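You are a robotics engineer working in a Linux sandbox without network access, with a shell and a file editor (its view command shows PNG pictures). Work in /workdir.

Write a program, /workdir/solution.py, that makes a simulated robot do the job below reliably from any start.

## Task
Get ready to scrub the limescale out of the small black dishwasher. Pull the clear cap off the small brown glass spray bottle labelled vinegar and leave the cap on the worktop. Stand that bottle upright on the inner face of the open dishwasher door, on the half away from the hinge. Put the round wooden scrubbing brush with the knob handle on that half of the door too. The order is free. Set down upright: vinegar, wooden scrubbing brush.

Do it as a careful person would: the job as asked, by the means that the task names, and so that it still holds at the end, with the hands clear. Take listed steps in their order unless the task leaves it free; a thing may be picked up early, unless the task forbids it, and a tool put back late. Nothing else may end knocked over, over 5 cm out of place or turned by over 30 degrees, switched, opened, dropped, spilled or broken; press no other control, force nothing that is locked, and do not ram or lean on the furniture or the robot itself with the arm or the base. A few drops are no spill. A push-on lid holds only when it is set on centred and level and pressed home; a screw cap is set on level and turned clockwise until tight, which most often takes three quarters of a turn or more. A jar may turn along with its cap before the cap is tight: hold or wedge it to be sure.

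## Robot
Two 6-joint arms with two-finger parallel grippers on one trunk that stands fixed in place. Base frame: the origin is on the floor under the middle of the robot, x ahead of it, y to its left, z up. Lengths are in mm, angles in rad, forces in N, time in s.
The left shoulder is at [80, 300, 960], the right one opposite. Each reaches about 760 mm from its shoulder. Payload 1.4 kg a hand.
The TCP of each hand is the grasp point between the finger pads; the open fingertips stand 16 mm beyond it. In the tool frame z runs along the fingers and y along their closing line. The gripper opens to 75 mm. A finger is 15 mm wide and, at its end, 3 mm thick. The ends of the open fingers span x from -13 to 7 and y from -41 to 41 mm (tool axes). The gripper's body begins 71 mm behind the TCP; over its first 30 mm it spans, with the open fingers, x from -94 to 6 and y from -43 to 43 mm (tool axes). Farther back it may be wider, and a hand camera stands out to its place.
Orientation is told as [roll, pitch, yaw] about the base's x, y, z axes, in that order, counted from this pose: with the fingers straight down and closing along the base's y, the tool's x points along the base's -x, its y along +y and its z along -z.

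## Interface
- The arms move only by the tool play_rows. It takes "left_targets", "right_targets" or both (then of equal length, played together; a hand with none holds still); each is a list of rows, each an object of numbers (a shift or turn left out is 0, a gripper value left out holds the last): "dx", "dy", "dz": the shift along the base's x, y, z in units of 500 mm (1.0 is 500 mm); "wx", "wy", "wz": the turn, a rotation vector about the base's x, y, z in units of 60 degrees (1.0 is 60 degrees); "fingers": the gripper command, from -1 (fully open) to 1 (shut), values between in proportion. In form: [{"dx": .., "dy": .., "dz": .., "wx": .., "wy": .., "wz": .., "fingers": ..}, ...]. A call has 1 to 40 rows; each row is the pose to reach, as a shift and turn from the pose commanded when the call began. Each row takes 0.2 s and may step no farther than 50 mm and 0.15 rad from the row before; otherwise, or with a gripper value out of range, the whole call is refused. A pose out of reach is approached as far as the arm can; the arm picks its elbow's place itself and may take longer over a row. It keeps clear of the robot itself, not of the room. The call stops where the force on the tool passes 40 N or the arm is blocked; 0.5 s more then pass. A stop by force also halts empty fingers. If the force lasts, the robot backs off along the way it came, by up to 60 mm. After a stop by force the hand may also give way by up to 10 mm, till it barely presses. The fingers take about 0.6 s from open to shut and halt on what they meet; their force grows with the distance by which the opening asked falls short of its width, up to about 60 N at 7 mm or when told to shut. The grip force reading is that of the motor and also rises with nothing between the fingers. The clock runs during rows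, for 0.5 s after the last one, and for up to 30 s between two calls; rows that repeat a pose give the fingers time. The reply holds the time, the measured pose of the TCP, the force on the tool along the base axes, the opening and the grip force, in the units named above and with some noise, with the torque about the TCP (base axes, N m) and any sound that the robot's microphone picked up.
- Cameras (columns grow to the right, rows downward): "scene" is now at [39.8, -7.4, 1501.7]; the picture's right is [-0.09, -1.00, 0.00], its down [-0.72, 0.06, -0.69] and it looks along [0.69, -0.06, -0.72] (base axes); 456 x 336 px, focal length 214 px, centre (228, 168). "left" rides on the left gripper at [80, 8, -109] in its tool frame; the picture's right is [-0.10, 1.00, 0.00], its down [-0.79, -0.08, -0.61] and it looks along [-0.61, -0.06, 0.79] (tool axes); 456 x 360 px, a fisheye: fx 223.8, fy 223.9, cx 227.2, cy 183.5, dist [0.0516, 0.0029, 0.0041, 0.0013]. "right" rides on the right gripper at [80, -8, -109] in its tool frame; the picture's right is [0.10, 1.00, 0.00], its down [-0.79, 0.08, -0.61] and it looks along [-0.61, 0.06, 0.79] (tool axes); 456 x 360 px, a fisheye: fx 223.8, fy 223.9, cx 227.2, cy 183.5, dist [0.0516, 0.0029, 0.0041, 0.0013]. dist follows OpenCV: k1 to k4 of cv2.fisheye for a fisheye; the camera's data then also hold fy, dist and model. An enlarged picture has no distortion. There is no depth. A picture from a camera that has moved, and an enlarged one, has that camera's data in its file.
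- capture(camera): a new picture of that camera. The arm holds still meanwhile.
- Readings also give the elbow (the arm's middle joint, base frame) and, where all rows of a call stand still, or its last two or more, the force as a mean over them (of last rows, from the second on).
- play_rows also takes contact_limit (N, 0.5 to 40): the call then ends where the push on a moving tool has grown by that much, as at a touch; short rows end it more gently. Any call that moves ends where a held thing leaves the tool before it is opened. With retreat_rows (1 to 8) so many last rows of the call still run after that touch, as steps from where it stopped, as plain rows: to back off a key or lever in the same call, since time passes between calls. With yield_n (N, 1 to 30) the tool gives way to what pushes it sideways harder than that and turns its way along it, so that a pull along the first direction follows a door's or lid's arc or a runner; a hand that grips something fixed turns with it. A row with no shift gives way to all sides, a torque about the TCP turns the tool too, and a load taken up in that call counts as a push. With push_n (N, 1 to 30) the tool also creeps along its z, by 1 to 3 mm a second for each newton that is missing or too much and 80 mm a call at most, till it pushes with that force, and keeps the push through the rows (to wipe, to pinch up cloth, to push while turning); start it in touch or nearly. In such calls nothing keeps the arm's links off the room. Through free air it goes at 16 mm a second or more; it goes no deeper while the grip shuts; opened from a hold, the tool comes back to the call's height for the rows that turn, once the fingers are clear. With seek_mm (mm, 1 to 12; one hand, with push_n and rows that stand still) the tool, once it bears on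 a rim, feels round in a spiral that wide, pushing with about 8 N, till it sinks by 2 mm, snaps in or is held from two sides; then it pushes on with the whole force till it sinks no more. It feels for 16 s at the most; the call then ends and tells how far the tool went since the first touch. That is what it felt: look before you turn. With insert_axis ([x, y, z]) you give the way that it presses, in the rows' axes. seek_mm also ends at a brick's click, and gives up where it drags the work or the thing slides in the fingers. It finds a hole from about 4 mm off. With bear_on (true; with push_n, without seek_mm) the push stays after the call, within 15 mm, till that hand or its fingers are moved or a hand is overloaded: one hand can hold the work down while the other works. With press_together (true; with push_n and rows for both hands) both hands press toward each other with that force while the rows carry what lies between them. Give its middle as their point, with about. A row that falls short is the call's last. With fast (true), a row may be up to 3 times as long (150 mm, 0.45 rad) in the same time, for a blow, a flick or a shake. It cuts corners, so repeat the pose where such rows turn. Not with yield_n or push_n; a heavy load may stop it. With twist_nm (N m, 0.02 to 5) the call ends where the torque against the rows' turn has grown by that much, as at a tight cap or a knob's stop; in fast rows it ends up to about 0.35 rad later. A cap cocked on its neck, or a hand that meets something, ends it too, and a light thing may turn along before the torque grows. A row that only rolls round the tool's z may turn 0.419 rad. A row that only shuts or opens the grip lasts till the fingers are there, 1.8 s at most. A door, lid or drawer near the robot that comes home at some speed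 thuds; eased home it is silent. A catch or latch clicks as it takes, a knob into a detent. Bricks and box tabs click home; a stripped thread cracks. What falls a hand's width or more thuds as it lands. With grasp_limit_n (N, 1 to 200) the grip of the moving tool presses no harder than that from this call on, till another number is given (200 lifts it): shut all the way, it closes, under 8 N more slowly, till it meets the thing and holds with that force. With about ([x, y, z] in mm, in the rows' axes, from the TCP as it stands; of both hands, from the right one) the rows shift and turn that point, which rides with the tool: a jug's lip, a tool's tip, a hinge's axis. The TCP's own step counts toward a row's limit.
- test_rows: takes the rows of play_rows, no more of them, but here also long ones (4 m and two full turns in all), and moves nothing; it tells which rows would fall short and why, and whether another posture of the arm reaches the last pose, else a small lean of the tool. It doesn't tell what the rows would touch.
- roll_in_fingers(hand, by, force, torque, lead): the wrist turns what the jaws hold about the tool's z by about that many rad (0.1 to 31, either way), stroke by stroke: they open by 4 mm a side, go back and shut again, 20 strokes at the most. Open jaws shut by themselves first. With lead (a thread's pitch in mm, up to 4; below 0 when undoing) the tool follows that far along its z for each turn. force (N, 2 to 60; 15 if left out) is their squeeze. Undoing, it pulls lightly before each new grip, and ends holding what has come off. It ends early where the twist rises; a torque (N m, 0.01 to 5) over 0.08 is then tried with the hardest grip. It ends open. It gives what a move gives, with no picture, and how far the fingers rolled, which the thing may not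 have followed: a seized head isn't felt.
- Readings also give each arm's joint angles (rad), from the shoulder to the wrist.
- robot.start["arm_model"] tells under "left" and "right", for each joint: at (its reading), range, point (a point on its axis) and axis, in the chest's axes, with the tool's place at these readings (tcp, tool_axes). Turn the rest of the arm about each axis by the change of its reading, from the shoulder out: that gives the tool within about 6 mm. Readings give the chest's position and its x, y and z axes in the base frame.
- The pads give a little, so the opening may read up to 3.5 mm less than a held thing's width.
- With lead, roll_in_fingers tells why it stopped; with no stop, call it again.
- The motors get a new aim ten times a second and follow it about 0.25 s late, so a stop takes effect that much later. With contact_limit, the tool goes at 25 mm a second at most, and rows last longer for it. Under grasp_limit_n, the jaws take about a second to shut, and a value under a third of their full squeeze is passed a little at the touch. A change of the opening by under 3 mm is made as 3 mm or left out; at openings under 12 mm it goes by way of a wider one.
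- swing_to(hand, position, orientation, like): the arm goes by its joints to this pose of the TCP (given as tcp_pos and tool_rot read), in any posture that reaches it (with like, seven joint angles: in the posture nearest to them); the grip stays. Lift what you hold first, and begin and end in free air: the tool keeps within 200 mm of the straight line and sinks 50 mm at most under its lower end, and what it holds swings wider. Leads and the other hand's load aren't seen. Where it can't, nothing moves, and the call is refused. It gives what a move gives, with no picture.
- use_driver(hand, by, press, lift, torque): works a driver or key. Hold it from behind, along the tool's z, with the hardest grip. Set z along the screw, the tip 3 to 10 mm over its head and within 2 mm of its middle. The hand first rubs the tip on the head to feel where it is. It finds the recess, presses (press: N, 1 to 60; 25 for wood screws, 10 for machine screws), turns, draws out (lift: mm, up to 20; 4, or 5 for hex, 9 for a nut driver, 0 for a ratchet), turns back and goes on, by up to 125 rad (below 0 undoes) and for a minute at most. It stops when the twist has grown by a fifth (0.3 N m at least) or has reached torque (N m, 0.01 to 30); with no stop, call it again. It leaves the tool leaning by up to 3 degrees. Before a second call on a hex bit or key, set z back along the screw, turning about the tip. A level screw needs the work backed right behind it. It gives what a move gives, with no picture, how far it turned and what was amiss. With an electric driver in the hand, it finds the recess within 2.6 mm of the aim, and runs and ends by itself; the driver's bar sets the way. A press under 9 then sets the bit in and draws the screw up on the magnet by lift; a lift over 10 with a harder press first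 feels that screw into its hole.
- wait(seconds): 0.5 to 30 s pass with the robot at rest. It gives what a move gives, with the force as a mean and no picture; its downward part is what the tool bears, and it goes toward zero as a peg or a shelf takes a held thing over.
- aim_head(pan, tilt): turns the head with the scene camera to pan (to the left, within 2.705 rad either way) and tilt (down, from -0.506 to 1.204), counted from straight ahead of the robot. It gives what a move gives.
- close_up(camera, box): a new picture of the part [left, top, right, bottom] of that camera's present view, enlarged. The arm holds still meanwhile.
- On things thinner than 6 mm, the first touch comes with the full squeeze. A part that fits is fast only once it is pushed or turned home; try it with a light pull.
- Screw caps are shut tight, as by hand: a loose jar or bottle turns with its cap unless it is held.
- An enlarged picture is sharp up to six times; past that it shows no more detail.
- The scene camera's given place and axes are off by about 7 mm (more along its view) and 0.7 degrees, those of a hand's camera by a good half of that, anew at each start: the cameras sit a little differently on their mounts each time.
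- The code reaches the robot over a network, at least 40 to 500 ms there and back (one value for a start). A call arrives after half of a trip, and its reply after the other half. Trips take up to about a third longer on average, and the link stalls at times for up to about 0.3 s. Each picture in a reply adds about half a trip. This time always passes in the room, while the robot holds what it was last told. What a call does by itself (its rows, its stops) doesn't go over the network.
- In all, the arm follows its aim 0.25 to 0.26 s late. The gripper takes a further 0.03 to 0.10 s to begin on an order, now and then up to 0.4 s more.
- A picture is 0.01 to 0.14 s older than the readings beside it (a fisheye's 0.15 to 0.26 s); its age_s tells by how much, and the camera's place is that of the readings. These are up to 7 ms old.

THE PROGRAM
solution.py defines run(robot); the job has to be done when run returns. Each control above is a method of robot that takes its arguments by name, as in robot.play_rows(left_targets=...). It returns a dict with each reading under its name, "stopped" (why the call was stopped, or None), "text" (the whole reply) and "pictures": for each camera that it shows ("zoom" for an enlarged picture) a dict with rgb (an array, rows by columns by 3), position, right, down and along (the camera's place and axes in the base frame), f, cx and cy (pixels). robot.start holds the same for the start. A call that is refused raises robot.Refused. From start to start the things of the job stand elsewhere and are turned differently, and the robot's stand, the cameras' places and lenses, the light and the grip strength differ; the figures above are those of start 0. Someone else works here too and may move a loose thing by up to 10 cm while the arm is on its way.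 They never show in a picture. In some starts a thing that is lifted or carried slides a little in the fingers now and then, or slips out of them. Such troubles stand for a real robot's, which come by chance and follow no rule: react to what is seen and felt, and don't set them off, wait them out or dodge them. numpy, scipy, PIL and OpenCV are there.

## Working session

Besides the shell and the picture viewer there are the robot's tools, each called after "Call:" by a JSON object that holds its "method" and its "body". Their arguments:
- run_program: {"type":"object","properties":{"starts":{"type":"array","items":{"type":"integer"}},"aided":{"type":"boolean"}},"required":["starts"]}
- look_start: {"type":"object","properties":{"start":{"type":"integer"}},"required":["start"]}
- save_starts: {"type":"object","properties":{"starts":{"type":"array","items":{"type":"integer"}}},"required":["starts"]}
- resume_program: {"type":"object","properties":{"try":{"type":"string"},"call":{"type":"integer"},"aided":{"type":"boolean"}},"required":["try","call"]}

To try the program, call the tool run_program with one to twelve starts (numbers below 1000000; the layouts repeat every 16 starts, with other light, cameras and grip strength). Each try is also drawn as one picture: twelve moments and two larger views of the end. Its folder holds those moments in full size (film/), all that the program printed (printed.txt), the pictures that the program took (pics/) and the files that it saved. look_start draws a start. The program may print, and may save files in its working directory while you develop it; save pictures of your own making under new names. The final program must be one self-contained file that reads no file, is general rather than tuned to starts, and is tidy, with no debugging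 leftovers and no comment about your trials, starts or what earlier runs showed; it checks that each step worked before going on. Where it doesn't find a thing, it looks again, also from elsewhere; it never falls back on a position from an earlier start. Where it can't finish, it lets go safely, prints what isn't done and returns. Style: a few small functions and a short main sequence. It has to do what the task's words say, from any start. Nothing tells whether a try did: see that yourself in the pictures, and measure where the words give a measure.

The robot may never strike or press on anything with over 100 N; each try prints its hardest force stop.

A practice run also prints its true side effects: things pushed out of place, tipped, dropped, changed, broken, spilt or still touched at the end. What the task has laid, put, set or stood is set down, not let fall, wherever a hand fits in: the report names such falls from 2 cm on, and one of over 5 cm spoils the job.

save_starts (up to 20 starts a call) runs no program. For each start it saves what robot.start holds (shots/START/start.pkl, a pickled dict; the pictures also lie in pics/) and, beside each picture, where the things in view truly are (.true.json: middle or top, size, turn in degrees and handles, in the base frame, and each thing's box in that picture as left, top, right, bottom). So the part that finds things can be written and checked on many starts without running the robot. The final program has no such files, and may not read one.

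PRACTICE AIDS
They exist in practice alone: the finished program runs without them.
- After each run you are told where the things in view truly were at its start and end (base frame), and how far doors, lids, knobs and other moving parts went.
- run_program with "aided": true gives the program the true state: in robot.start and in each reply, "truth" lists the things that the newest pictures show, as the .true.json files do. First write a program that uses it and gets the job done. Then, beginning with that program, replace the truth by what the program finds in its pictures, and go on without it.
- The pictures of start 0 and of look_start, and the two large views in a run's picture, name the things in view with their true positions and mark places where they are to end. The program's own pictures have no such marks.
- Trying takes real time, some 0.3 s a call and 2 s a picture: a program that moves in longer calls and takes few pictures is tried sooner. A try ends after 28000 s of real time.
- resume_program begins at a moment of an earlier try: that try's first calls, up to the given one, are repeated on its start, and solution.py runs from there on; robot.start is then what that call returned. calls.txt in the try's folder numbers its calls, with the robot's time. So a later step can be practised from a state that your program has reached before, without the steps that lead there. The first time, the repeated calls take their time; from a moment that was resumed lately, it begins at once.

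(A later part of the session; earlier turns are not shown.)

View /workdir/tmp/m0.png

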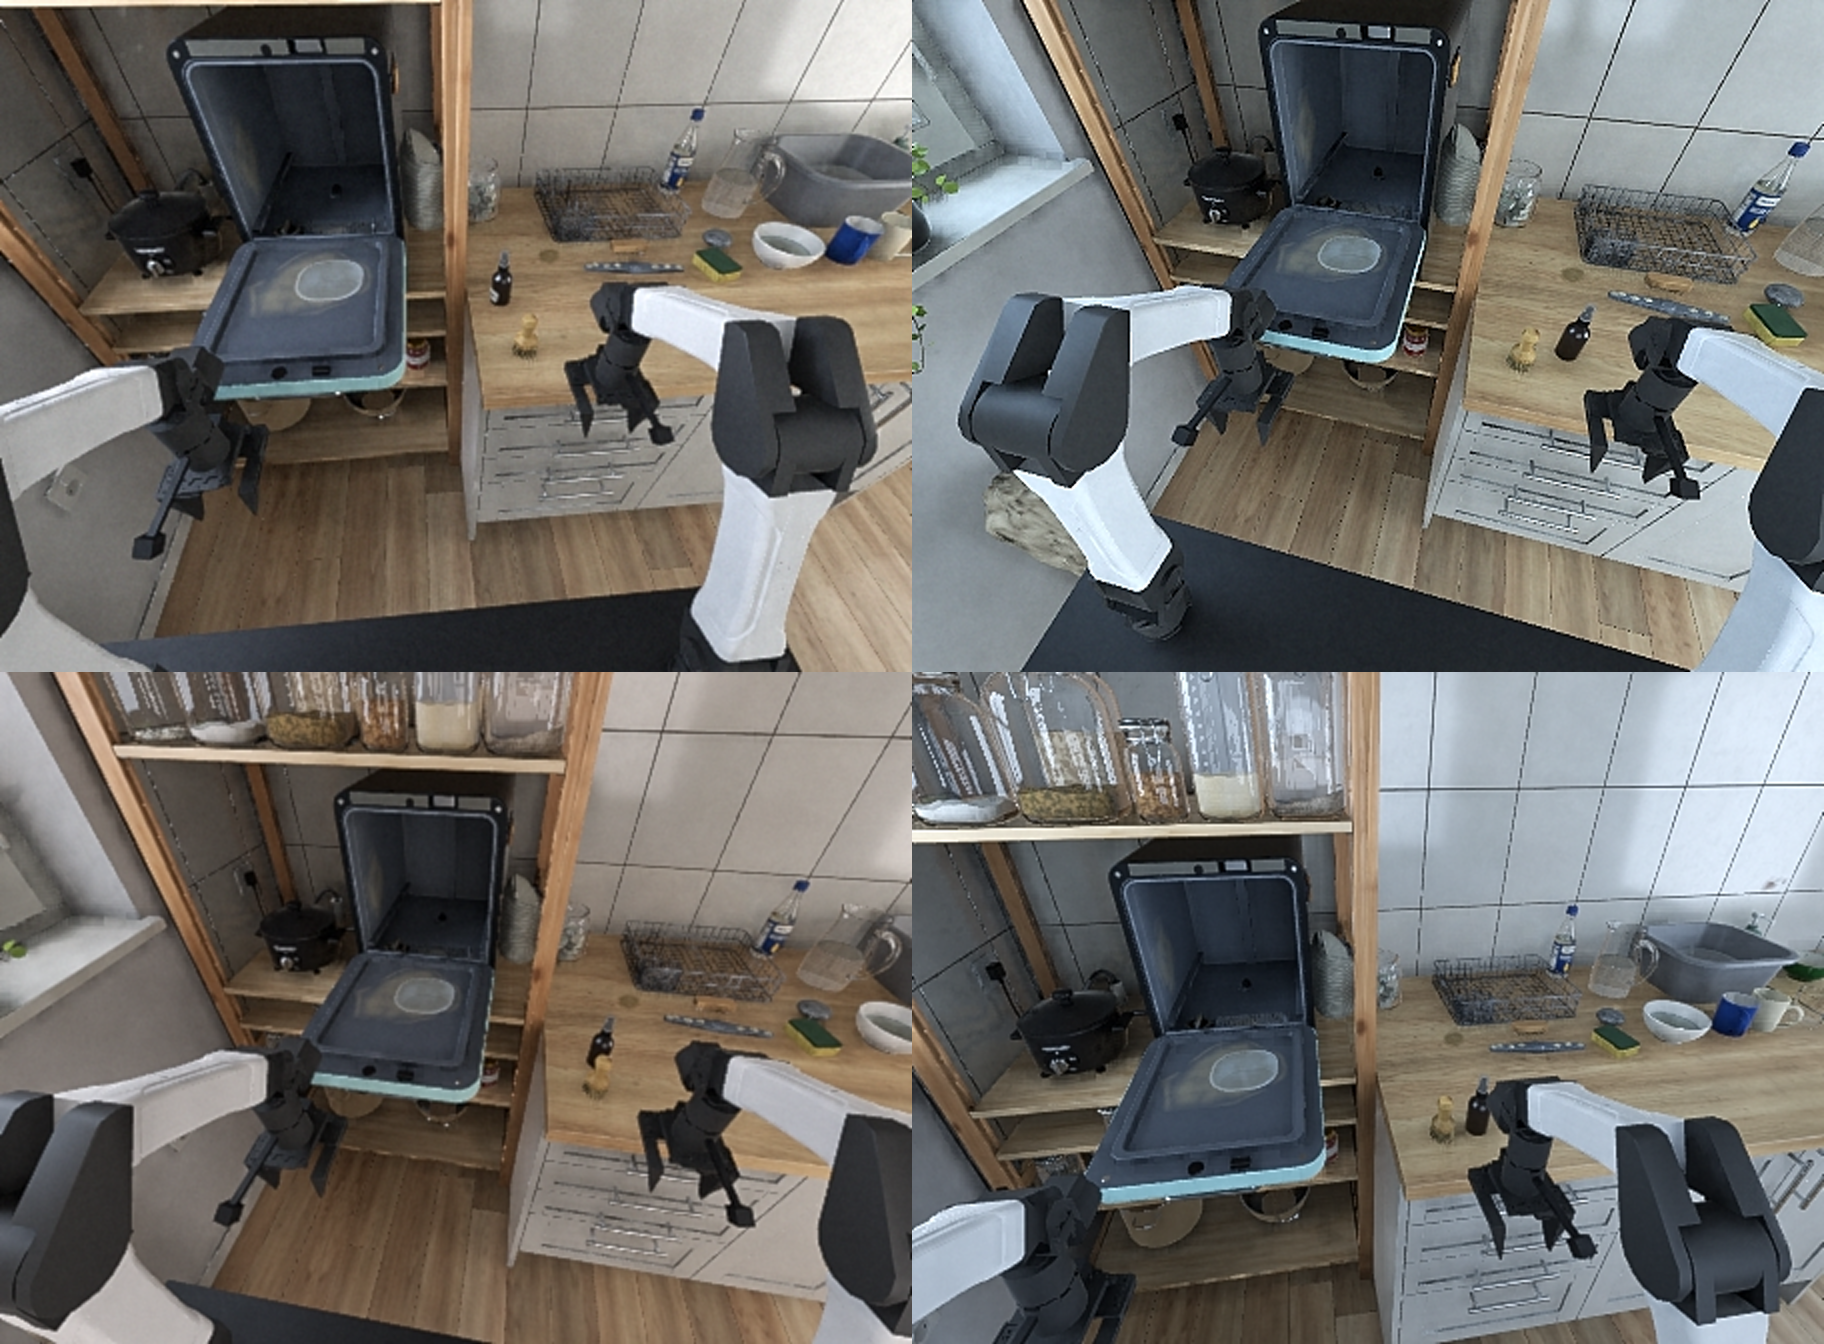

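View /workdir/tmp/m2.png

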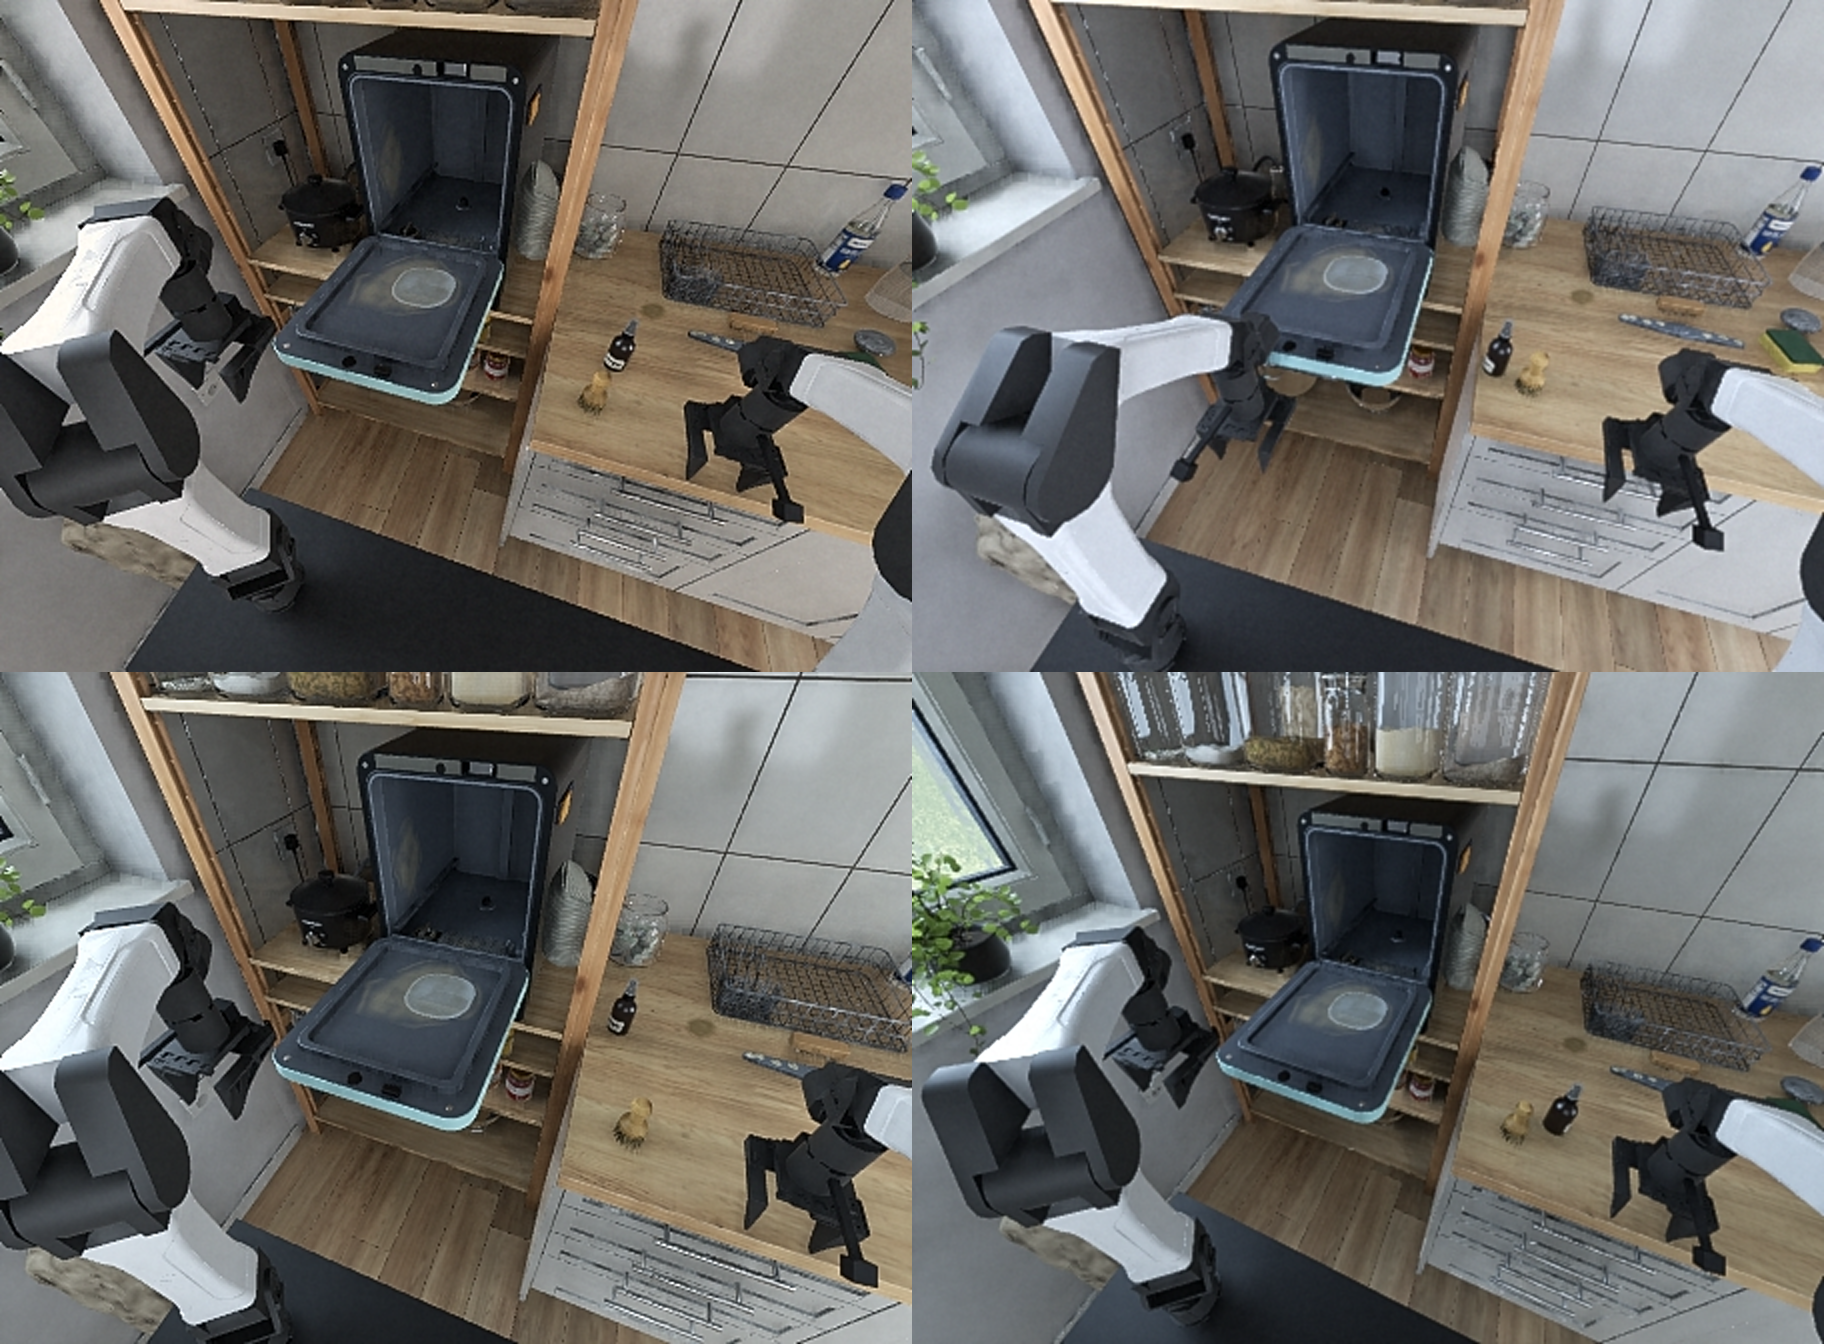

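```bash
cd /workdir; python3 -c "
import pickle
for s in range(16):
    d=pickle.load(open(f'shots/{s}/start.pkl','rb'))
    p=d['pictures']['scene'];h=d['pictures']['right']
    print(s,d['left_tcp_pos'],d['left_tool_rot'],d['right_tcp_pos'],d['right_tool_rot'],d['head pan, tilt'],p['position'],p['f'],h['f'],h['cx'],h['cy'],d['chest position'])
"
cat > solution.py <<'E'
import numpy as np, pickle
def proj(p,X):
    d=np.array(X,float)-p['position']
    z=d@p['along']
    return p['cx']+p['f']*(d@p['right'])/z, p['cy']+p['f']*(d@p['down'])/z
def run(robot):
    T={t['name']:t for t in robot.start['truth']} if isinstance(robot.start['truth'],list) else robot.start['truth']
    print(robot.start['truth'])
    print([a for a in dir(robot) if not a.startswith('_')])
    p=robot.start['pictures']['scene']
    for n,k,h in (('vinegar mister','centre',22),('wooden scrubbing brush','centre',22),('open dishwasher door','top',50)):
        u,v=proj(p,T[n][k])
        r=robot.close_up(camera='scene',box=[int(u-h*1.36),int(v-h),int(u+h*1.36),int(v+h)])
        print(r['text']); z=r['pictures']['zoom']; print({a:(b if a!='rgb' else b.shape) for a,b in z.items()})
    r=robot.close_up(camera='scene',box=[200,80,350,220]);print(r['text']); z=r['pictures']['zoom']; print({a:(b if a!='rgb' else b.shape) for a,b in z.items()})
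    r=robot.close_up(camera='right',box=[140,110,310,240]);print(r['text']); z=r['pictures']['zoom']; print({a:(b if a!='rgb' else b.shape) for a,b in z.items()})
    r=robot.play_rows(right_targets=[{'dz':0.08*(i+1)} for i in range(5)])
    print(r['text'],list(r['pictures']),list(r))
    r=robot.swing_to(hand='right',position=[500,-250,1000],orientation=[0,-1.0,0.2])
    print(r['text'],list(r['pictures']))
    r=robot.capture(camera='right'); print(r['text'],r['truth'])
    r=robot.aim_head(pan=-0.4,tilt=0.8); print(r['text'],list(r['pictures']))
    r=robot.capture(camera='scene')
    r=robot.test_rows(right_targets=[{'dx':0.4},{'dx':0.8}]); print(r)
    r=robot.wait(seconds=0.5); print(r['text'])
E
```

```text
0 [307.1, 298.0, 885.0] [-0.007, -0.007, -0.009] [397.2, -300.5, 884.4] [0.007, 0.0, 0.0] [-0.087, 0.803] [  39.8   -7.4 1501.7] 214.0 223.8 227.2 183.5 [-0.1, 0.0, 959.9]
1 [309.0, 302.6, 885.6] [0.005, -0.016, 0.0] [398.3, -300.8, 884.5] [0.007, -0.005, 0.0] [0.253, 0.831] [  35.9   21.1 1499.3] 205.1 223.8 227.2 183.5 [-0.2, -0.1, 960.1]
2 [302.6, 300.6, 890.9] [0.007, 0.012, -0.007] [396.1, -302.6, 884.2] [-0.007, 0.003, 0.002] [0.14, 0.696] [  44.4   12.8 1511.3] 197.4 223.8 227.2 183.5 [-0.1, 0.1, 960.0]
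3 [308.6, 303.2, 885.5] [0.011, -0.014, 0.003] [399.2, -303.2, 884.7] [-0.007, -0.009, 0.0] [-0.148, 0.552] [  49.6  -14.3 1524.9] 223.3 223.8 227.2 183.5 [0.1, 0.1, 960.0]
4 [306.4, 302.1, 885.8] [0.003, -0.004, 0.0] [397.7, -299.9, 885.2] [-0.005, -0.003, 0.008] [0.166, 0.911] [  32.8   13.3 1492.7] 203.5 223.8 227.2 183.5 [0.1, -0.1, 960.0]
5 [305.9, 300.6, 885.2] [-0.005, -0.002, 0.0] [398.3, -301.1, 884.6] [0.005, -0.007, 0.0] [0.037, 0.902] [  34.5    3.  1493.5] 174.9 223.8 227.2 183.5 [-0.0, -0.0, 959.9]
6 [308.1, 300.2, 884.5] [-0.003, -0.013, -0.004] [399.6, -300.4, 883.8] [0.009, -0.009, 0.0] [-0.079, 0.864] [  36.4   -6.6 1496.5] 214.6 223.8 227.2 183.5 [0.0, 0.0, 960.0]
7 [378.0, 407.0, 865.8] [0.001, 0.002, 0.002] [394.1, -300.9, 884.5] [0.007, 0.012, 0.0] [0.251, 0.843] [  35.3   20.9 1498.4] 229.8 223.8 227.2 183.5 [0.2, 0.0, 960.0]
8 [237.7, 461.4, 1033.9] [-0.002, -0.005, 0.007] [397.5, -300.7, 884.8] [0.005, -0.004, 0.0] [0.304, 0.829] [  34.9   25.3 1499.5] 189.1 223.8 227.2 183.5 [-0.0, 0.1, 959.9]
9 [305.8, 302.3, 884.6] [0.007, -0.002, 0.0] [396.6, -300.5, 884.3] [0.007, 0.0, 0.0] [0.271, 0.792] [  37.5   23.2 1502.6] 209.3 223.8 227.2 183.5 [0.0, -0.1, 959.8]
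10 [236.8, 462.7, 1034.3] [0.009, 0.0, 0.005] [398.4, -301.7, 885.6] [0.007, -0.007, -0.004] [0.358, 0.733] [  38.    31.5 1507.9] 214.4 223.8 227.2 183.5 [0.0, -0.1, 960.0]
11 [237.9, 461.0, 1034.1] [-0.002, -0.005, 0.005] [397.9, -300.9, 885.4] [0.007, -0.003, 0.0] [0.386, 0.702] [  38.4   34.2 1510.8] 177.5 223.8 227.2 183.5 [-0.1, 0.0, 959.9]
12 [301.9, 298.1, 887.6] [-0.005, 0.016, -0.01] [399.2, -301.3, 884.6] [0.007, -0.009, 0.0] [-0.016, 0.628] [  48.1   -1.6 1517.6] 232.3 223.8 227.2 183.5 [0.0, -0.1, 959.9]
13 [294.3, 379.1, 885.1] [0.011, -0.011, -0.011] [396.5, -300.5, 884.2] [0.005, 0.003, 0.002] [-0.131, 0.941] [  31.3  -10.2 1490.4] 187.9 223.8 227.2 183.5 [-0.1, -0.1, 960.1]
14 [305.8, 301.2, 885.2] [0.005, -0.002, -0.003] [397.5, -302.8, 884.4] [-0.007, -0.002, 0.0] [-0.168, 0.958] [  29.8  -12.8 1489. ] 216.4 223.8 227.2 183.5 [0.1, -0.1, 960.0]
15 [308.3, 302.5, 884.8] [0.005, -0.012, 0.002] [396.7, -300.4, 884.3] [0.005, 0.0, 0.0] [-0.075, 0.595] [  49.    -7.2 1520.7] 187.2 223.8 227.2 183.5 [-0.1, 0.0, 960.0]
```

Call:
{"method": "run_program", "body": {"starts": [0], "aided": true}}

```text
start 0: the program ran to its end; ended at 6 s after 12 calls; force stops 0; side effects: none; picture: runs/003_start0/film.png
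truly, at the start (base frame, mm): vinegar mister middle [757.0, -175.0, 915.0], turned -176.0 degrees; open dishwasher door top [555.0, 201.0, 1008.0], turned 0.0 degrees; wooden scrubbing brush middle [600.0, -200.0, 907.0], turned 0.0 degrees; dishwasher door middle [631.0, 200.0, 987.0], turned to 89.0 degrees (shut 0.0, open 89.0); vinegar mister cap middle [757.0, -175.0, 978.0], turned -176.0 degrees
truly, at the end (base frame, mm): vinegar mister middle [757.0, -175.0, 915.0], turned -176.0 degrees; open dishwasher door top [555.0, 201.0, 1008.0], turned 0.0 degrees; wooden scrubbing brush middle [600.0, -200.0, 907.0], turned 0.0 degrees; vinegar mister cap middle [757.0, -175.0, 978.0], turned -176.0 degrees; dishwasher door middle [631.0, 200.0, 987.0], turned to 89.0 degrees (shut 0.0, open 89.0); top kitchen unit drawer middle [823.0, -375.0, 733.0], slid to 0.0 (shut 0.0, open 655.0)
truly, parts that move: dishwasher door turns from 0 (shut) to 89 (open) degrees: 89 at the start, 89 to 89 on the way, 89 at the end; vinegar mister button slides from 0 (shut) to 4 (open) mm: -0 at the start, -0 to -0 on the way, -0 at the end; top kitchen unit drawer slides from 0 (shut) to 655 (open) mm: 0 at the start, 0 to 0 on the way, 0 at the end
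right_tool_rot: [0.004, -0.988, 0.19]
right_ft_force: [2.9, 0.1, 1.6]
right_ft_torque: [-0.01, 0.07, -0.03]
right_finger_gap: 75.0
right_grasp_force: 0.0
right_joint angles: [0.079, 0.01, 0.0, 2.033, 0.113, 1.475, -0.061]
right_elbow: [82.0, -298.1, 1224.0]
chest position: [-0.1, 0.0, 959.9]
chest axes: [[1.0, 0.0, 0.0], [0.0, 1.0, 0.0], [0.0, 0.0, 1.0]]
head pan, tilt: [-0.398, 0.801] []
{'stopped': None, 'text': 'right hand would fall short: row 2 (row 2: the arm is stretched; short by 170.0 mm and 0.0 rad; no clear posture reaches the last pose from here)', 'right hand would fall short': 'row 2 (row 2: the arm is stretched; short by 170.0 mm and 0.0 rad; no clear posture reaches the last pose from here)', 'truth': [{'name': 'vinegar mister', 'centre': [757.0, -175.0, 915.0], 'size': [46.0, 46.0, 111.0], 'yaw': -176.0, 'tilt': 0, 'foot_top_z': [860.0, 971.0]}, {'name': 'open dishwasher door', 'top': [555.0, 201.0, 1008.0], 'size': [100.0, 220.0], 'yaw': 0.0}, {'name': 'wooden scrubbing brush', 'centre': [600.0, -200.0, 907.0], 'size': [49.0, 48.0, 94.0], 'yaw': 0.0, 'tilt': 0, 'foot_top_z': [860.0, 954.0]}, {'name': 'vinegar mister cap', 'centre': [757.0, -175.0, 978.0], 'size': [22.0, 22.0, 29.0], 'yaw': -176.0, 'tilt': 0, 'foot_top_z': [964.0, 993.0]}, {'name': 'dishwasher door', 'centre': [631.0, 200.0, 987.0], 'handles': [[464.0, 206.0, 939.0]], 'moves': 'turns', 'axis': [0.0, -1.0, 0.0], 'pivot': [808.0, 201.0, 982.0], 'now': 89.0, 'shut_open': [0.0, 89.0]}, {'name': 'top kitchen unit drawer', 'centre': [823.0, -375.0, 733.0], 'handles': [[493.0, -375.0, 751.0]], 'moves': 'slides', 'axis': [-1.0, 0.0, 0.0], 'now': 0.0, 'shut_open': [0.0, 655.0]}], 'pictures': {}}
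t: 5.5
left_tcp_pos: [307.1, 297.8, 885.0]
left_tool_rot: [-0.007, -0.007, -0.01]
left_ft_force: [-0.2, 0.4, -0.8]
left_mean force: [0.04, -0.27, -0.13]
left_ft_torque: [0.03, 0.02, -0.01]
left_finger_gap: 75.0
left_grasp_force: 0.0
left_joint angles: [0.005, 0.138, 0.0, 2.063, 0.934, 1.564, -0.005]
left_elbow: [115.9, 299.9, 1221.9]
right_tcp_pos: [501.0, -252.0, 996.4]
right_tool_rot: [0.004, -0.988, 0.19]
right_ft_force: [3.0, 0.3, -0.1]
right_mean force: [3.36, -0.36, 0.42]
right_ft_torque: [0.02, 0.06, 0.01]
right_finger_gap: 75.0
right_grasp_force: 0.0
right_joint angles: [0.079, 0.009, 0.0, 2.035, 0.113, 1.475, -0.061]
right_elbow: [82.0, -298.1, 1224.0]
chest position: [-0.1, 0.0, 959.9]
chest axes: [[1.0, 0.0, 0.0], [0.0, 1.0, 0.0], [0.0, 0.0, 1.0]]
head pan, tilt: [-0.398, 0.801]
```

```bash
cd /workdir; ls -R runs/003_start0; cut -c1-700 runs/003_start0/printed.txt | grep -v '^left_' | head -90; cat runs/003_start0/calls.txt | cut -c1-200
```

```text
runs/003_start0:
calls.txt
film
film.png
pics
printed.txt
solution.py

runs/003_start0/film:
00_0s.png
01_0s.png
02_0s.png
03_4s.png
04_4s.png
05_4s.png
06_4s.png
07_4s.png
08_4s.png
09_6s.png
10_6s.png
11_6s.png

runs/003_start0/pics:
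000_left.json
000_left.png
000_right.json
000_right.png
000_scene.json
000_scene.png
001_zoom.json
001_zoom.png
002_zoom.json
002_zoom.png
003_zoom.json
003_zoom.png
004_zoom.json
004_zoom.png
005_zoom.json
005_zoom.png
008_right.json
008_right.png
010_scene.json
010_scene.png
[{'name': 'vinegar mister', 'centre': [757.0, -175.0, 915.0], 'size': [46.0, 46.0, 111.0], 'yaw': -176.0, 'tilt': 0, 'foot_top_z': [860.0, 971.0]}, {'name': 'open dishwasher door', 'top': [555.0, 201.0, 1008.0], 'size': [100.0, 220.0], 'yaw': 0.0}, {'name': 'wooden scrubbing brush', 'centre': [600.0, -200.0, 907.0], 'size': [49.0, 48.0, 94.0], 'yaw': 0.0, 'tilt': 0, 'foot_top_z': [860.0, 954.0]}, {'name': 'dishwasher door', 'centre': [631.0, 200.0, 987.0], 'handles': [[464.0, 206.0, 939.0]], 'moves': 'turns', 'axis': [0.0, -1.0, 0.0], 'pivot': [808.0, 201.0, 982.0], 'now': 89.0, 'shut_open': [0.0, 89.0]}, {'name': 'vinegar mister cap', 'centre': [757.0, -175.0, 978.0], 'size': [22.0, 22.0, 2
['Refused', 'start']
7.60 times; it has an f, cx and cy of its own
{'position': array([  39.8,   -7.4, 1501.7]), 'right': array([-0.0867, -0.9962,  0.    ]), 'down': array([-0.7171,  0.0624, -0.6942]), 'along': array([ 0.6915, -0.0602, -0.7198]), 'f': 1626.7, 'cx': 45.6, 'cy': 380.8, 'age_s': 0.049, 'rgb': (336, 456, 3)}
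7.64 times; it has an f, cx and cy of its own
{'position': array([  39.8,   -7.4, 1501.7]), 'right': array([-0.0867, -0.9962,  0.    ]), 'down': array([-0.7171,  0.0624, -0.6942]), 'along': array([ 0.6915, -0.0602, -0.7198]), 'f': 1634.5, 'cx': -50.7, 'cy': 175.6, 'age_s': 0.052, 'rgb': (336, 456, 3)}
3.35 times; it has an f, cx and cy of its own
{'position': array([  39.8,   -7.4, 1501.7]), 'right': array([-0.0867, -0.9962,  0.    ]), 'down': array([-0.7171,  0.0624, -0.6942]), 'along': array([ 0.6915, -0.0602, -0.7198]), 'f': 717.7, 'cx': 489.5, 'cy': 184.8, 'age_s': 0.031, 'rgb': (336, 456, 3)}
2.40 times; it has an f, cx and cy of its own
{'position': array([  39.8,   -7.4, 1501.7]), 'right': array([-0.0867, -0.9962,  0.    ]), 'down': array([-0.7171,  0.0624, -0.6942]), 'along': array([ 0.6915, -0.0602, -0.7198]), 'f': 513.7, 'cx': 115.2, 'cy': 211.2, 'age_s': 0.044, 'rgb': (336, 456, 3)}
2.49 times; it has an f, cx and cy of its own
{'position': array([ 316.7, -309.1,  994. ]), 'right': array([-0.0972,  0.9952,  0.0076]), 'down': array([0.7871, 0.0723, 0.6125]), 'along': array([ 0.6091,  0.0656, -0.7903]), 'f': 557.4, 'cx': 234.3, 'cy': 251.7, 'age_s': 0.19, 'rgb': (456, 456, 3)}
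t: 1.7
right_tcp_pos: [396.1, -300.4, 1008.1]
right_tool_rot: [0.007, -0.002, 0.0]
right_ft_force: [1.8, 0.5, 0.2]
right_ft_torque: [-0.01, 0.03, 0.0]
right_finger_gap: 75.0
right_grasp_force: 0.1
right_joint angles: [-0.003, 0.44, 0.0, 1.173, 1.527, 1.564, -0.003]
right_elbow: [192.2, -299.9, 1199.1]
right hand out of reach, approached as far as the arm can: row 4 (row 4: joint 4 at its end (1 is at the shoulder); short by 33.0 mm and 0.0 rad)
right joints allow a turn about the tool's z of: [2.094, -2.094]
chest position: [-0.1, 0.0, 959.9]
chest axes: [[1.0, 0.0, 0.0], [0.0, 1.0, 0.0], [0.0, 0.0, 1.0]]
head pan, tilt: [-0.087, 0.803] [] ['stopped', 'text', 't', 'left_tcp_pos', 'left_tool_rot', 'left_ft_force', 'left_ft_torque', 'left_finger_gap', 'left_grasp_force', 'left_joint angles', 'left_elbow', 'right_tcp_pos', 'right_tool_rot', 'right_ft_force', 'right_ft_torque', 'right_finger_gap', 'right_grasp_force', 'right_joint angles', 'right_elbow', 'right hand out of reach, approached as far as the arm can', "right joints allow a turn about the tool's z of", 'chest position', 'chest axes', 'head pan, tilt', 'truth', 'pictures']
t: 3.0
right_tcp_pos: [502.0, -252.9, 998.2]
right_tool_rot: [0.004, -0.991, 0.188]
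right_ft_force: [7.3, 1.1, 1.0]
right_ft_torque: [0.01, 0.11, -0.11]
right_finger_gap: 75.0
right_grasp_force: 0.1
right_joint angles: [0.077, 0.009, 0.0, 2.03, 0.115, 1.475, -0.061]
right_elbow: [82.0, -298.1, 1224.0]
chest position: [-0.1, 0.0, 959.9]
chest axes: [[1.0, 0.0, 0.0], [0.0, 1.0, 0.0], [0.0, 0.0, 1.0]]
head pan, tilt: [-0.087, 0.803] []
taken [{'name': 'vinegar mister', 'centre': [757.0, -175.0, 915.0], 'size': [46.0, 46.0, 111.0], 'yaw': -176.0, 'tilt': 0, 'foot_top_z': [860.0, 971.0]}, {'name': 'open dishwasher door', 'top': [555.0, 201.0, 1008.0], 'size': [100.0, 220.0], 'yaw': 0.0}, {'name': 'wooden scrubbing brush', 'centre': [600.0, -200.0, 907.0], 'size': [49.0, 48.0, 94.0], 'yaw': 0.0, 'tilt': 0, 'foot_top_z': [860.0, 954.0]}, {'name': 'vinegar mister cap', 'centre': [757.0, -175.0, 978.0], 'size': [22.0, 22.0, 29.0], 'yaw': -176.0, 'tilt': 0, 'foot_top_z': [964.0, 993.0]}, {'name': 'dishwasher door', 'centre': [631.0, 200.0, 987.0], 'handles': [[464.0, 206.0, 939.0]], 'moves': 'turns', 'axis': [0.0, -1.0, 0.0], 'pi
t: 4.4
right_tcp_pos: [501.0, -252.1, 996.4]
right_tool_rot: [0.004, -0.988, 0.19]
right_ft_force: [2.9, 0.1, 1.6]
right_ft_torque: [-0.01, 0.07, -0.03]
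right_finger_gap: 75.0
right_grasp_force: 0.0
right_joint angles: [0.079, 0.01, 0.0, 2.033, 0.113, 1.475, -0.061]
right_elbow: [82.0, -298.1, 1224.0]
chest position: [-0.1, 0.0, 959.9]
chest axes: [[1.0, 0.0, 0.0], [0.0, 1.0, 0.0], [0.0, 0.0, 1.0]]
head pan, tilt: [-0.398, 0.801] []
{'stopped': None, 'text': 'right hand would fall short: row 2 (row 2: the arm is stretched; short by 170.0 mm and 0.0 rad; no clear posture reaches the last pose from here)', 'right hand would fall short': 'row 2 (row 2: the arm is stretched; short by 170.0 mm and 0.0 rad; no clear posture reaches the last pose from here)', 'truth': [{'name': 'vinegar mister', 'centre': [757.0, -175.0, 915.0], 'size': [46.0, 46.0, 111.0], 'yaw': -176.0, 'tilt': 0, 'foot_top_z': [860.0, 971.0]}, {'name': 'open dishwasher door', 'top': [555.0, 201.0, 1008.0], 'size': [100.0, 220.0], 'yaw': 0.0}, {'name': 'wooden scrubbing brush', 'centre': [600.0, -200.0, 907.0], 'size': [49.0, 48.0, 94.0], 'yaw': 0.0, 'tilt':
t: 5.5
right_tcp_pos: [501.0, -252.0, 996.4]
right_tool_rot: [0.004, -0.988, 0.19]
right_ft_force: [3.0, 0.3, -0.1]
right_mean force: [3.36, -0.36, 0.42]
right_ft_torque: [0.02, 0.06, 0.01]
right_finger_gap: 75.0
right_grasp_force: 0.0
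right_joint angles: [0.079, 0.009, 0.0, 2.035, 0.113, 1.475, -0.061]
right_elbow: [82.0, -298.1, 1224.0]
chest position: [-0.1, 0.0, 959.9]
chest axes: [[1.0, 0.0, 0.0], [0.0, 1.0, 0.0], [0.0, 0.0, 1.0]]
head pan, tilt: [-0.398, 0.801]
1 0.1 s close_up
2 0.1 s close_up
3 0.2 s close_up
4 0.3 s close_up
5 0.4 s close_up
6 1.7 s play_rows
7 3.0 s swing_to
8 3.1 s capture
9 4.4 s aim_head
10 4.4 s capture
11 4.5 s test_rows
12 5.5 s wait
```

View /workdir/runs/003_start0/film.png

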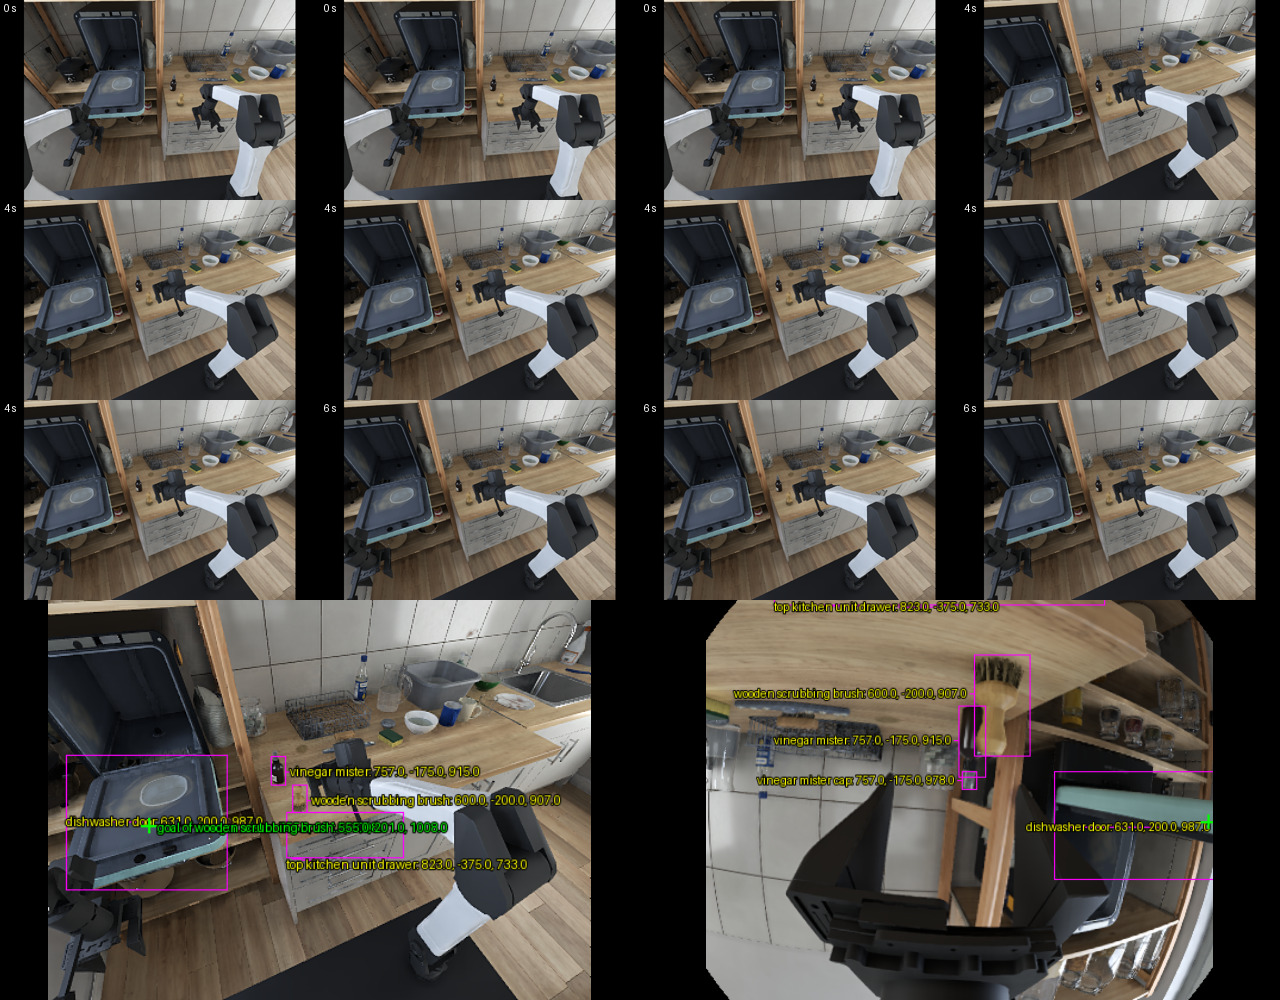

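```bash
cd /workdir; cat > mont.py <<'E'
import sys,cv2,numpy as np
def mont(out,ims,cols=3,scale=1.0):
    ims=[cv2.imread(i) if isinstance(i,str) else i for i in ims]
    h=max(i.shape[0] for i in ims);w=max(i.shape[1] for i in ims)
    rows=(len(ims)+cols-1)//cols
    m=np.zeros((rows*h,cols*w,3),np.uint8)
    for k,i in enumerate(ims):
        if i.ndim==2: i=np.dstack([i]*3)
        m[k//cols*h:k//cols*h+i.shape[0],k%cols*w:k%cols*w+i.shape[1]]=i
    if scale!=1: m=cv2.resize(m,None,fx=scale,fy=scale,interpolation=cv2.INTER_CUBIC if scale>1 else cv2.INTER_AREA)
    cv2.imwrite(out,m)
if __name__=='__main__':
    mont('tmp/m.png',sys.argv[3:],int(sys.argv[1]),float(sys.argv[2]))
E
python3 mont.py 3 1.2 runs/003_start0/pics/00[1-5]_zoom.png runs/003_start0/pics/008_right.png
```

```text
(no output)
```

View /workdir/tmp/m.png

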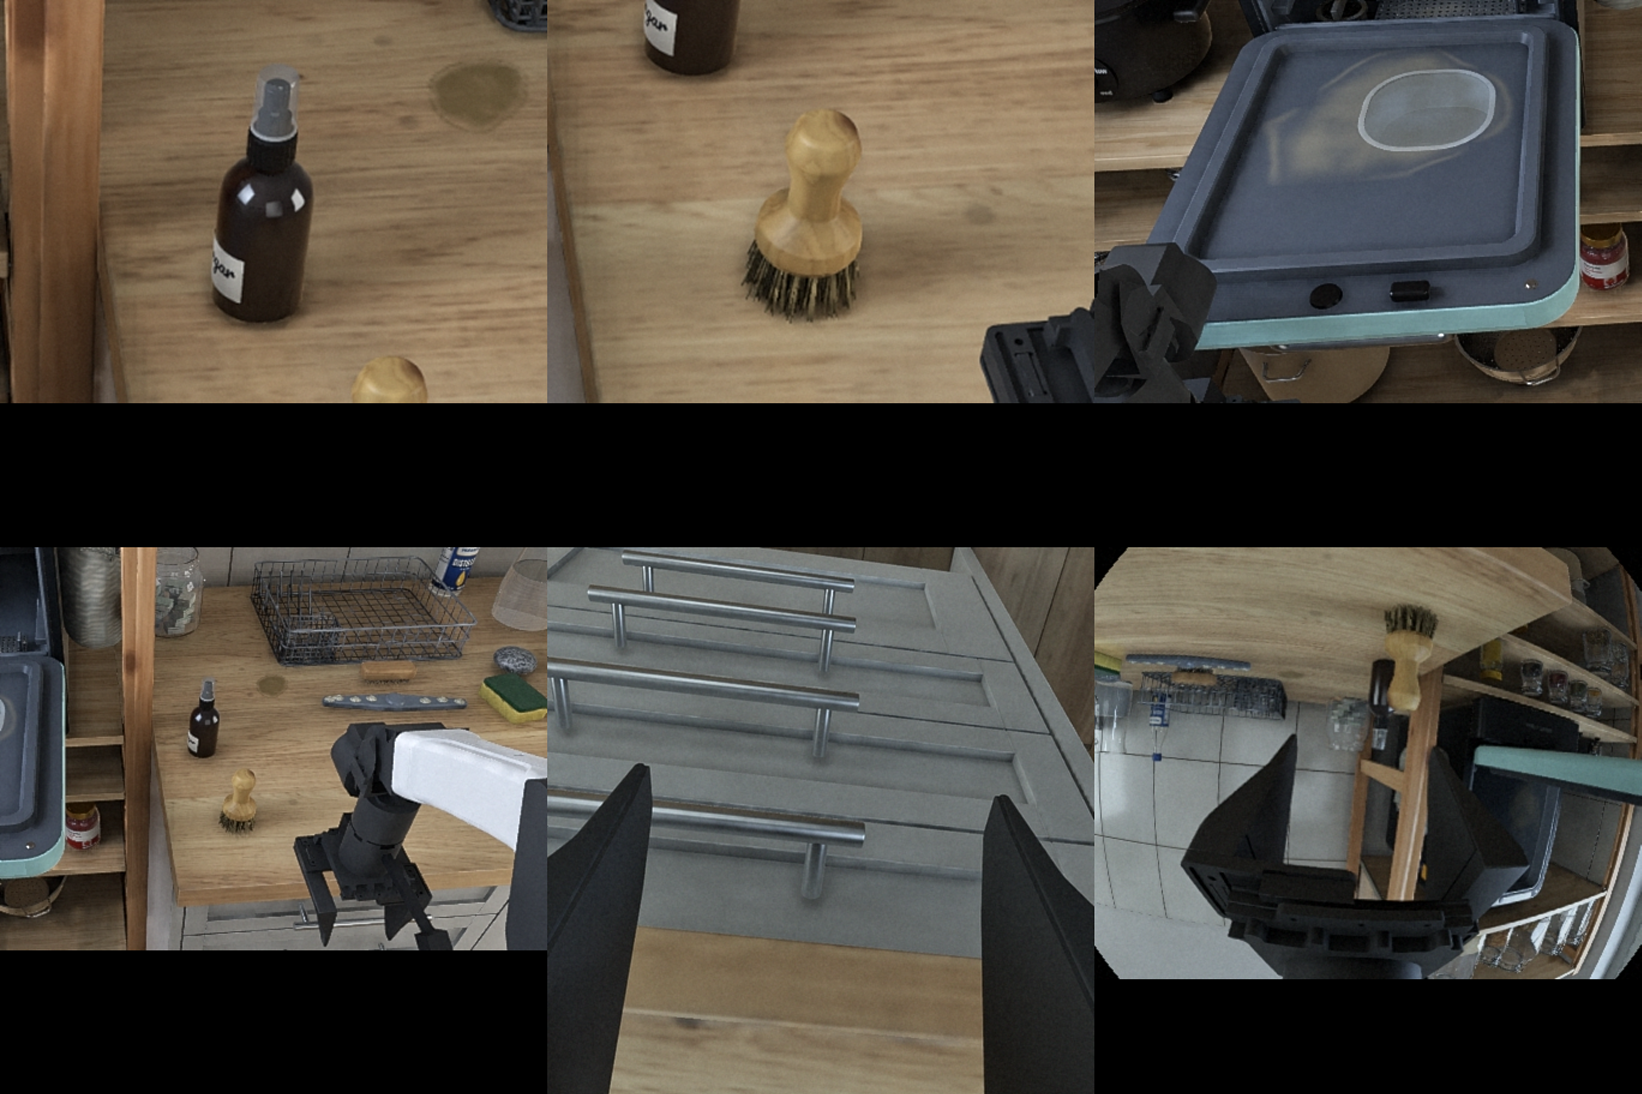

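```bash
cd /workdir; cat > lib0.py <<'E'
import numpy as np, cv2, pickle
from scipy.spatial.transform import Rotation as Rot
DOWN=np.diag([-1.,1.,-1.]); UP=np.array([0,0,1.])
BASE={'left':np.array([60.,300,960]),'right':np.array([60.,-300,960])}
def tool_axes(rpy): return Rot.from_euler('xyz',rpy).as_matrix()@DOWN
def heading(yaw,dip): return tool_axes([0,np.radians(dip-90),np.radians(yaw)])
def rpy(R): return Rot.from_matrix(R@DOWN).as_euler('xyz').tolist()
def project(c,X):
    d=np.asarray(X,float)-c['position']
    x,y,z=d@c['right'],d@c['down'],d@c['along']
    if 'dist' in c:
        r=np.hypot(x,y)+1e-9; th=np.arctan2(r,z); k=c['dist']
        s=th*(1+k[0]*th**2+k[1]*th**4+k[2]*th**6+k[3]*th**8)/r
    else: s=1/z
    return np.stack([c['cx']+c['f']*x*s,c['cy']+c.get('fy',c['f'])*y*s],-1)
def ray(c,uv):
    uv=np.asarray(uv,float)
    x=(uv[...,0]-c['cx'])/c['f'];y=(uv[...,1]-c['cy'])/c.get('fy',c['f'])
    if 'dist' in c:
        td=np.hypot(x,y)+1e-9;th=td.copy();k=c['dist']
        for _ in range(10): th=td/(1+k[0]*th**2+k[1]*th**4+k[2]*th**6+k[3]*th**8)
        x,y=x*np.tan(th)/td,y*np.tan(th)/td
    return x[...,None]*c['right']+y[...,None]*c['down']+c['along']
def on_plane(c,uv,z):
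    d=ray(c,uv); return c['position']+d*((z-c['position'][2])/d[...,2])[...,None]
def ik(hand,p,R):
    W=np.asarray(p,float)-R@[44.,0,166.3]-BASE[hand]
    az=np.arctan2(W[1],W[0]); A=Rot.from_euler('z',-az).as_matrix()
    Rl=A@R; z=Rl[:,2]; d=np.array([z[0],z[2]]); d/=np.linalg.norm(d)
    P=np.array([np.hypot(W[0],W[1])-20,W[2]])-74*d
    L=np.linalg.norm(P); a,b=264.,252.2
    c=(L*L-a*a-b*b)/(2*a*b)
    if abs(c)>1: return None,L
    bend=np.arccos(c); q1=np.arctan2(P[0],P[1])-np.arctan2(b*np.sin(bend),a+b*np.cos(bend))
    q3=bend+0.2403; q4=np.arctan2(d[0],d[1])%(2*np.pi)-q1-q3
    q5=np.arcsin(z[1]); n=np.array([d[1],0,-d[0]])
    q6=np.arctan2(np.cross(n,Rl[:,0])@z,n@Rl[:,0])
    return np.array([az,q1,q3,q4,q5,q6]),L
def loadpic(path):
    import json
    c={k:(np.array(v) if isinstance(v,list) else v) for k,v in json.load(open(path[:-4]+'.json')).items()}
    c['rgb']=cv2.imread(path)[...,::-1].copy(); return c
class Bot:
    def __init__(s,robot): s.r=robot; s.now=dict(robot.start); s.T={}; s.note(robot.start)
    def note(s,r):
        s.now.update(r)
        for t in r.get('truth',[]): s.T[t['name']]=t
        return r
    def call(s,n,**k): return s.note(getattr(s.r,n)(**k))
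    def pose(s,h): return np.array(s.now[h+'_tcp_pos']),tool_axes(s.now[h+'_tool_rot'])
    def move(s,h,p,R=None,step=30,hold=1,fingers=None,**kw):
        p0,R0=s.pose(h); R=R0 if R is None else R
        d=np.asarray(p,float)-p0; w=Rot.from_matrix(R@R0.T).as_rotvec()
        n=int(max(np.linalg.norm(d)/step,np.linalg.norm(w)/0.12))+1
        rows=[dict(zip(('dx','dy','dz','wx','wy','wz'),map(float,np.r_[d/500,w/(np.pi/3)]*min(i,n)/n))) for i in range(1,n+1+hold)]
        if fingers is not None: rows[0]['fingers']=fingers
        r=s.call('play_rows',**{h+'_targets':rows},**kw)
        p1,R1=s.pose(h)
        print(h,'move',np.round(p),'err',np.round(p1-p,1),np.round(np.degrees(Rot.from_matrix(R1@R.T).as_rotvec()),1),'F',r[h+'_ft_force'],'gap',r[h+'_finger_gap'],r[h+'_grasp_force'],r['stopped'],[(k,v) for k,v in r.items() if 'reach' in k])
        return r
    def grip(s,h,f,n=1,**kw):
        r=s.call('play_rows',**{h+'_targets':[{'fingers':f}]*n},**kw)
        print(h,'grip',f,r[h+'_tcp_pos'],'F',r[h+'_ft_force'],'gap',r[h+'_finger_gap'],r[h+'_grasp_force'],r['stopped'],[(k,v) for k,v in r.items() if 'sound' in k]); return r
    def cap(s,c): return s.call('capture',camera=c)['pictures'][c]
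    def zoom(s,c,box): return s.call('close_up',camera=c,box=[int(b) for b in box])['pictures']['zoom']
E
python3 -c "
from lib0 import *
print(ik('right',[501.0, -252.0, 996.4],tool_axes([0.004, -0.988, 0.19])))
print(ik('left',[307.1, 298.0, 885.0],tool_axes([-0.007, -0.007, -0.009])))
c=loadpic('runs/003_start0/pics/008_right.png')
print(project(c,[[757,-175,860],[757,-175,993],[600,-200,860],[600,-200,954]]))
c=loadpic('runs/003_start0/pics/004_zoom.png')
print('corner',on_plane(c,np.array([[181,895-547],[150,680-547],[500,868-547]])/1.2,860))
"
cp lib0.py solution.py; cat >> solution.py <<'E'
def run(robot):
    b=Bot(robot); h='right'
    br=np.array(b.T['wooden scrubbing brush']['centre']); bo=np.array(b.T['vinegar mister']['centre'])
    b.move(h,[400,-300,1000],heading(0,60))
    log=[]
    for o in (br,bo):
        az=np.degrees(np.arctan2(o[1]+300,o[0]-60))
        for dip,back,z in ((45,90,1010),(35,60,950),(20,60,965),(12,90,975)):
            R=heading(az,dip); u=np.array([np.cos(np.radians(az)),np.sin(np.radians(az)),0])
            p=o-u*back; p[2]=z
            b.move(h,p,R); b.move(h,p,R)
            c=b.cap(h); uv=project(c,o+[0,0,8])
            zc=b.zoom(h,[uv[0]-100,max(0,uv[1]-100),uv[0]+100,max(0,uv[1]-100)+200])
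            log.append((b.pose(h),c,zc,o))
        b.move(h,[450,-300,1010],heading(0,45))
    b.move(h,[400,-300,1100],heading(-20,30))
    for f in (-1,0,1):
        b.grip(h,f); c=b.cap(h); zc=b.zoom(h,[127,100,327,300]); log.append((b.pose(h),c,zc,b.now['right_finger_gap']))
    b.move(h,[330,0,1150],heading(90,0)); b.grip(h,-1)
    b.call('aim_head',pan=-0.2,tilt=0.85); c=b.cap('scene'); uv=project(c,[330,-80,1150]); b.zoom('scene',[uv[0]-70,uv[1]-60,uv[0]+70,uv[1]+60])
    pickle.dump(log,open('log.pkl','wb'))
E
```

```text
(array([ 0.07805464,  0.00969821,  2.0351067 ,  0.11192475,  0.09739923,
       -0.06181388]), np.float64(322.0560708815209))
(array([-0.00421274,  0.1374778 ,  2.06373657,  0.93341187, -0.00703343,
        0.00478726]), np.float64(316.25242813453474))
[[240.25052987  96.16333439]
 [234.66132754 168.20852466]
 [259.86573977  56.5877204 ]
 [254.93840984 134.89755533]]
corner [[ 486.72489681 -100.38335981  860.        ]
 [ 951.49232238 -107.79784115  860.        ]
 [ 492.9489501  -521.79109241  860.        ]]
```

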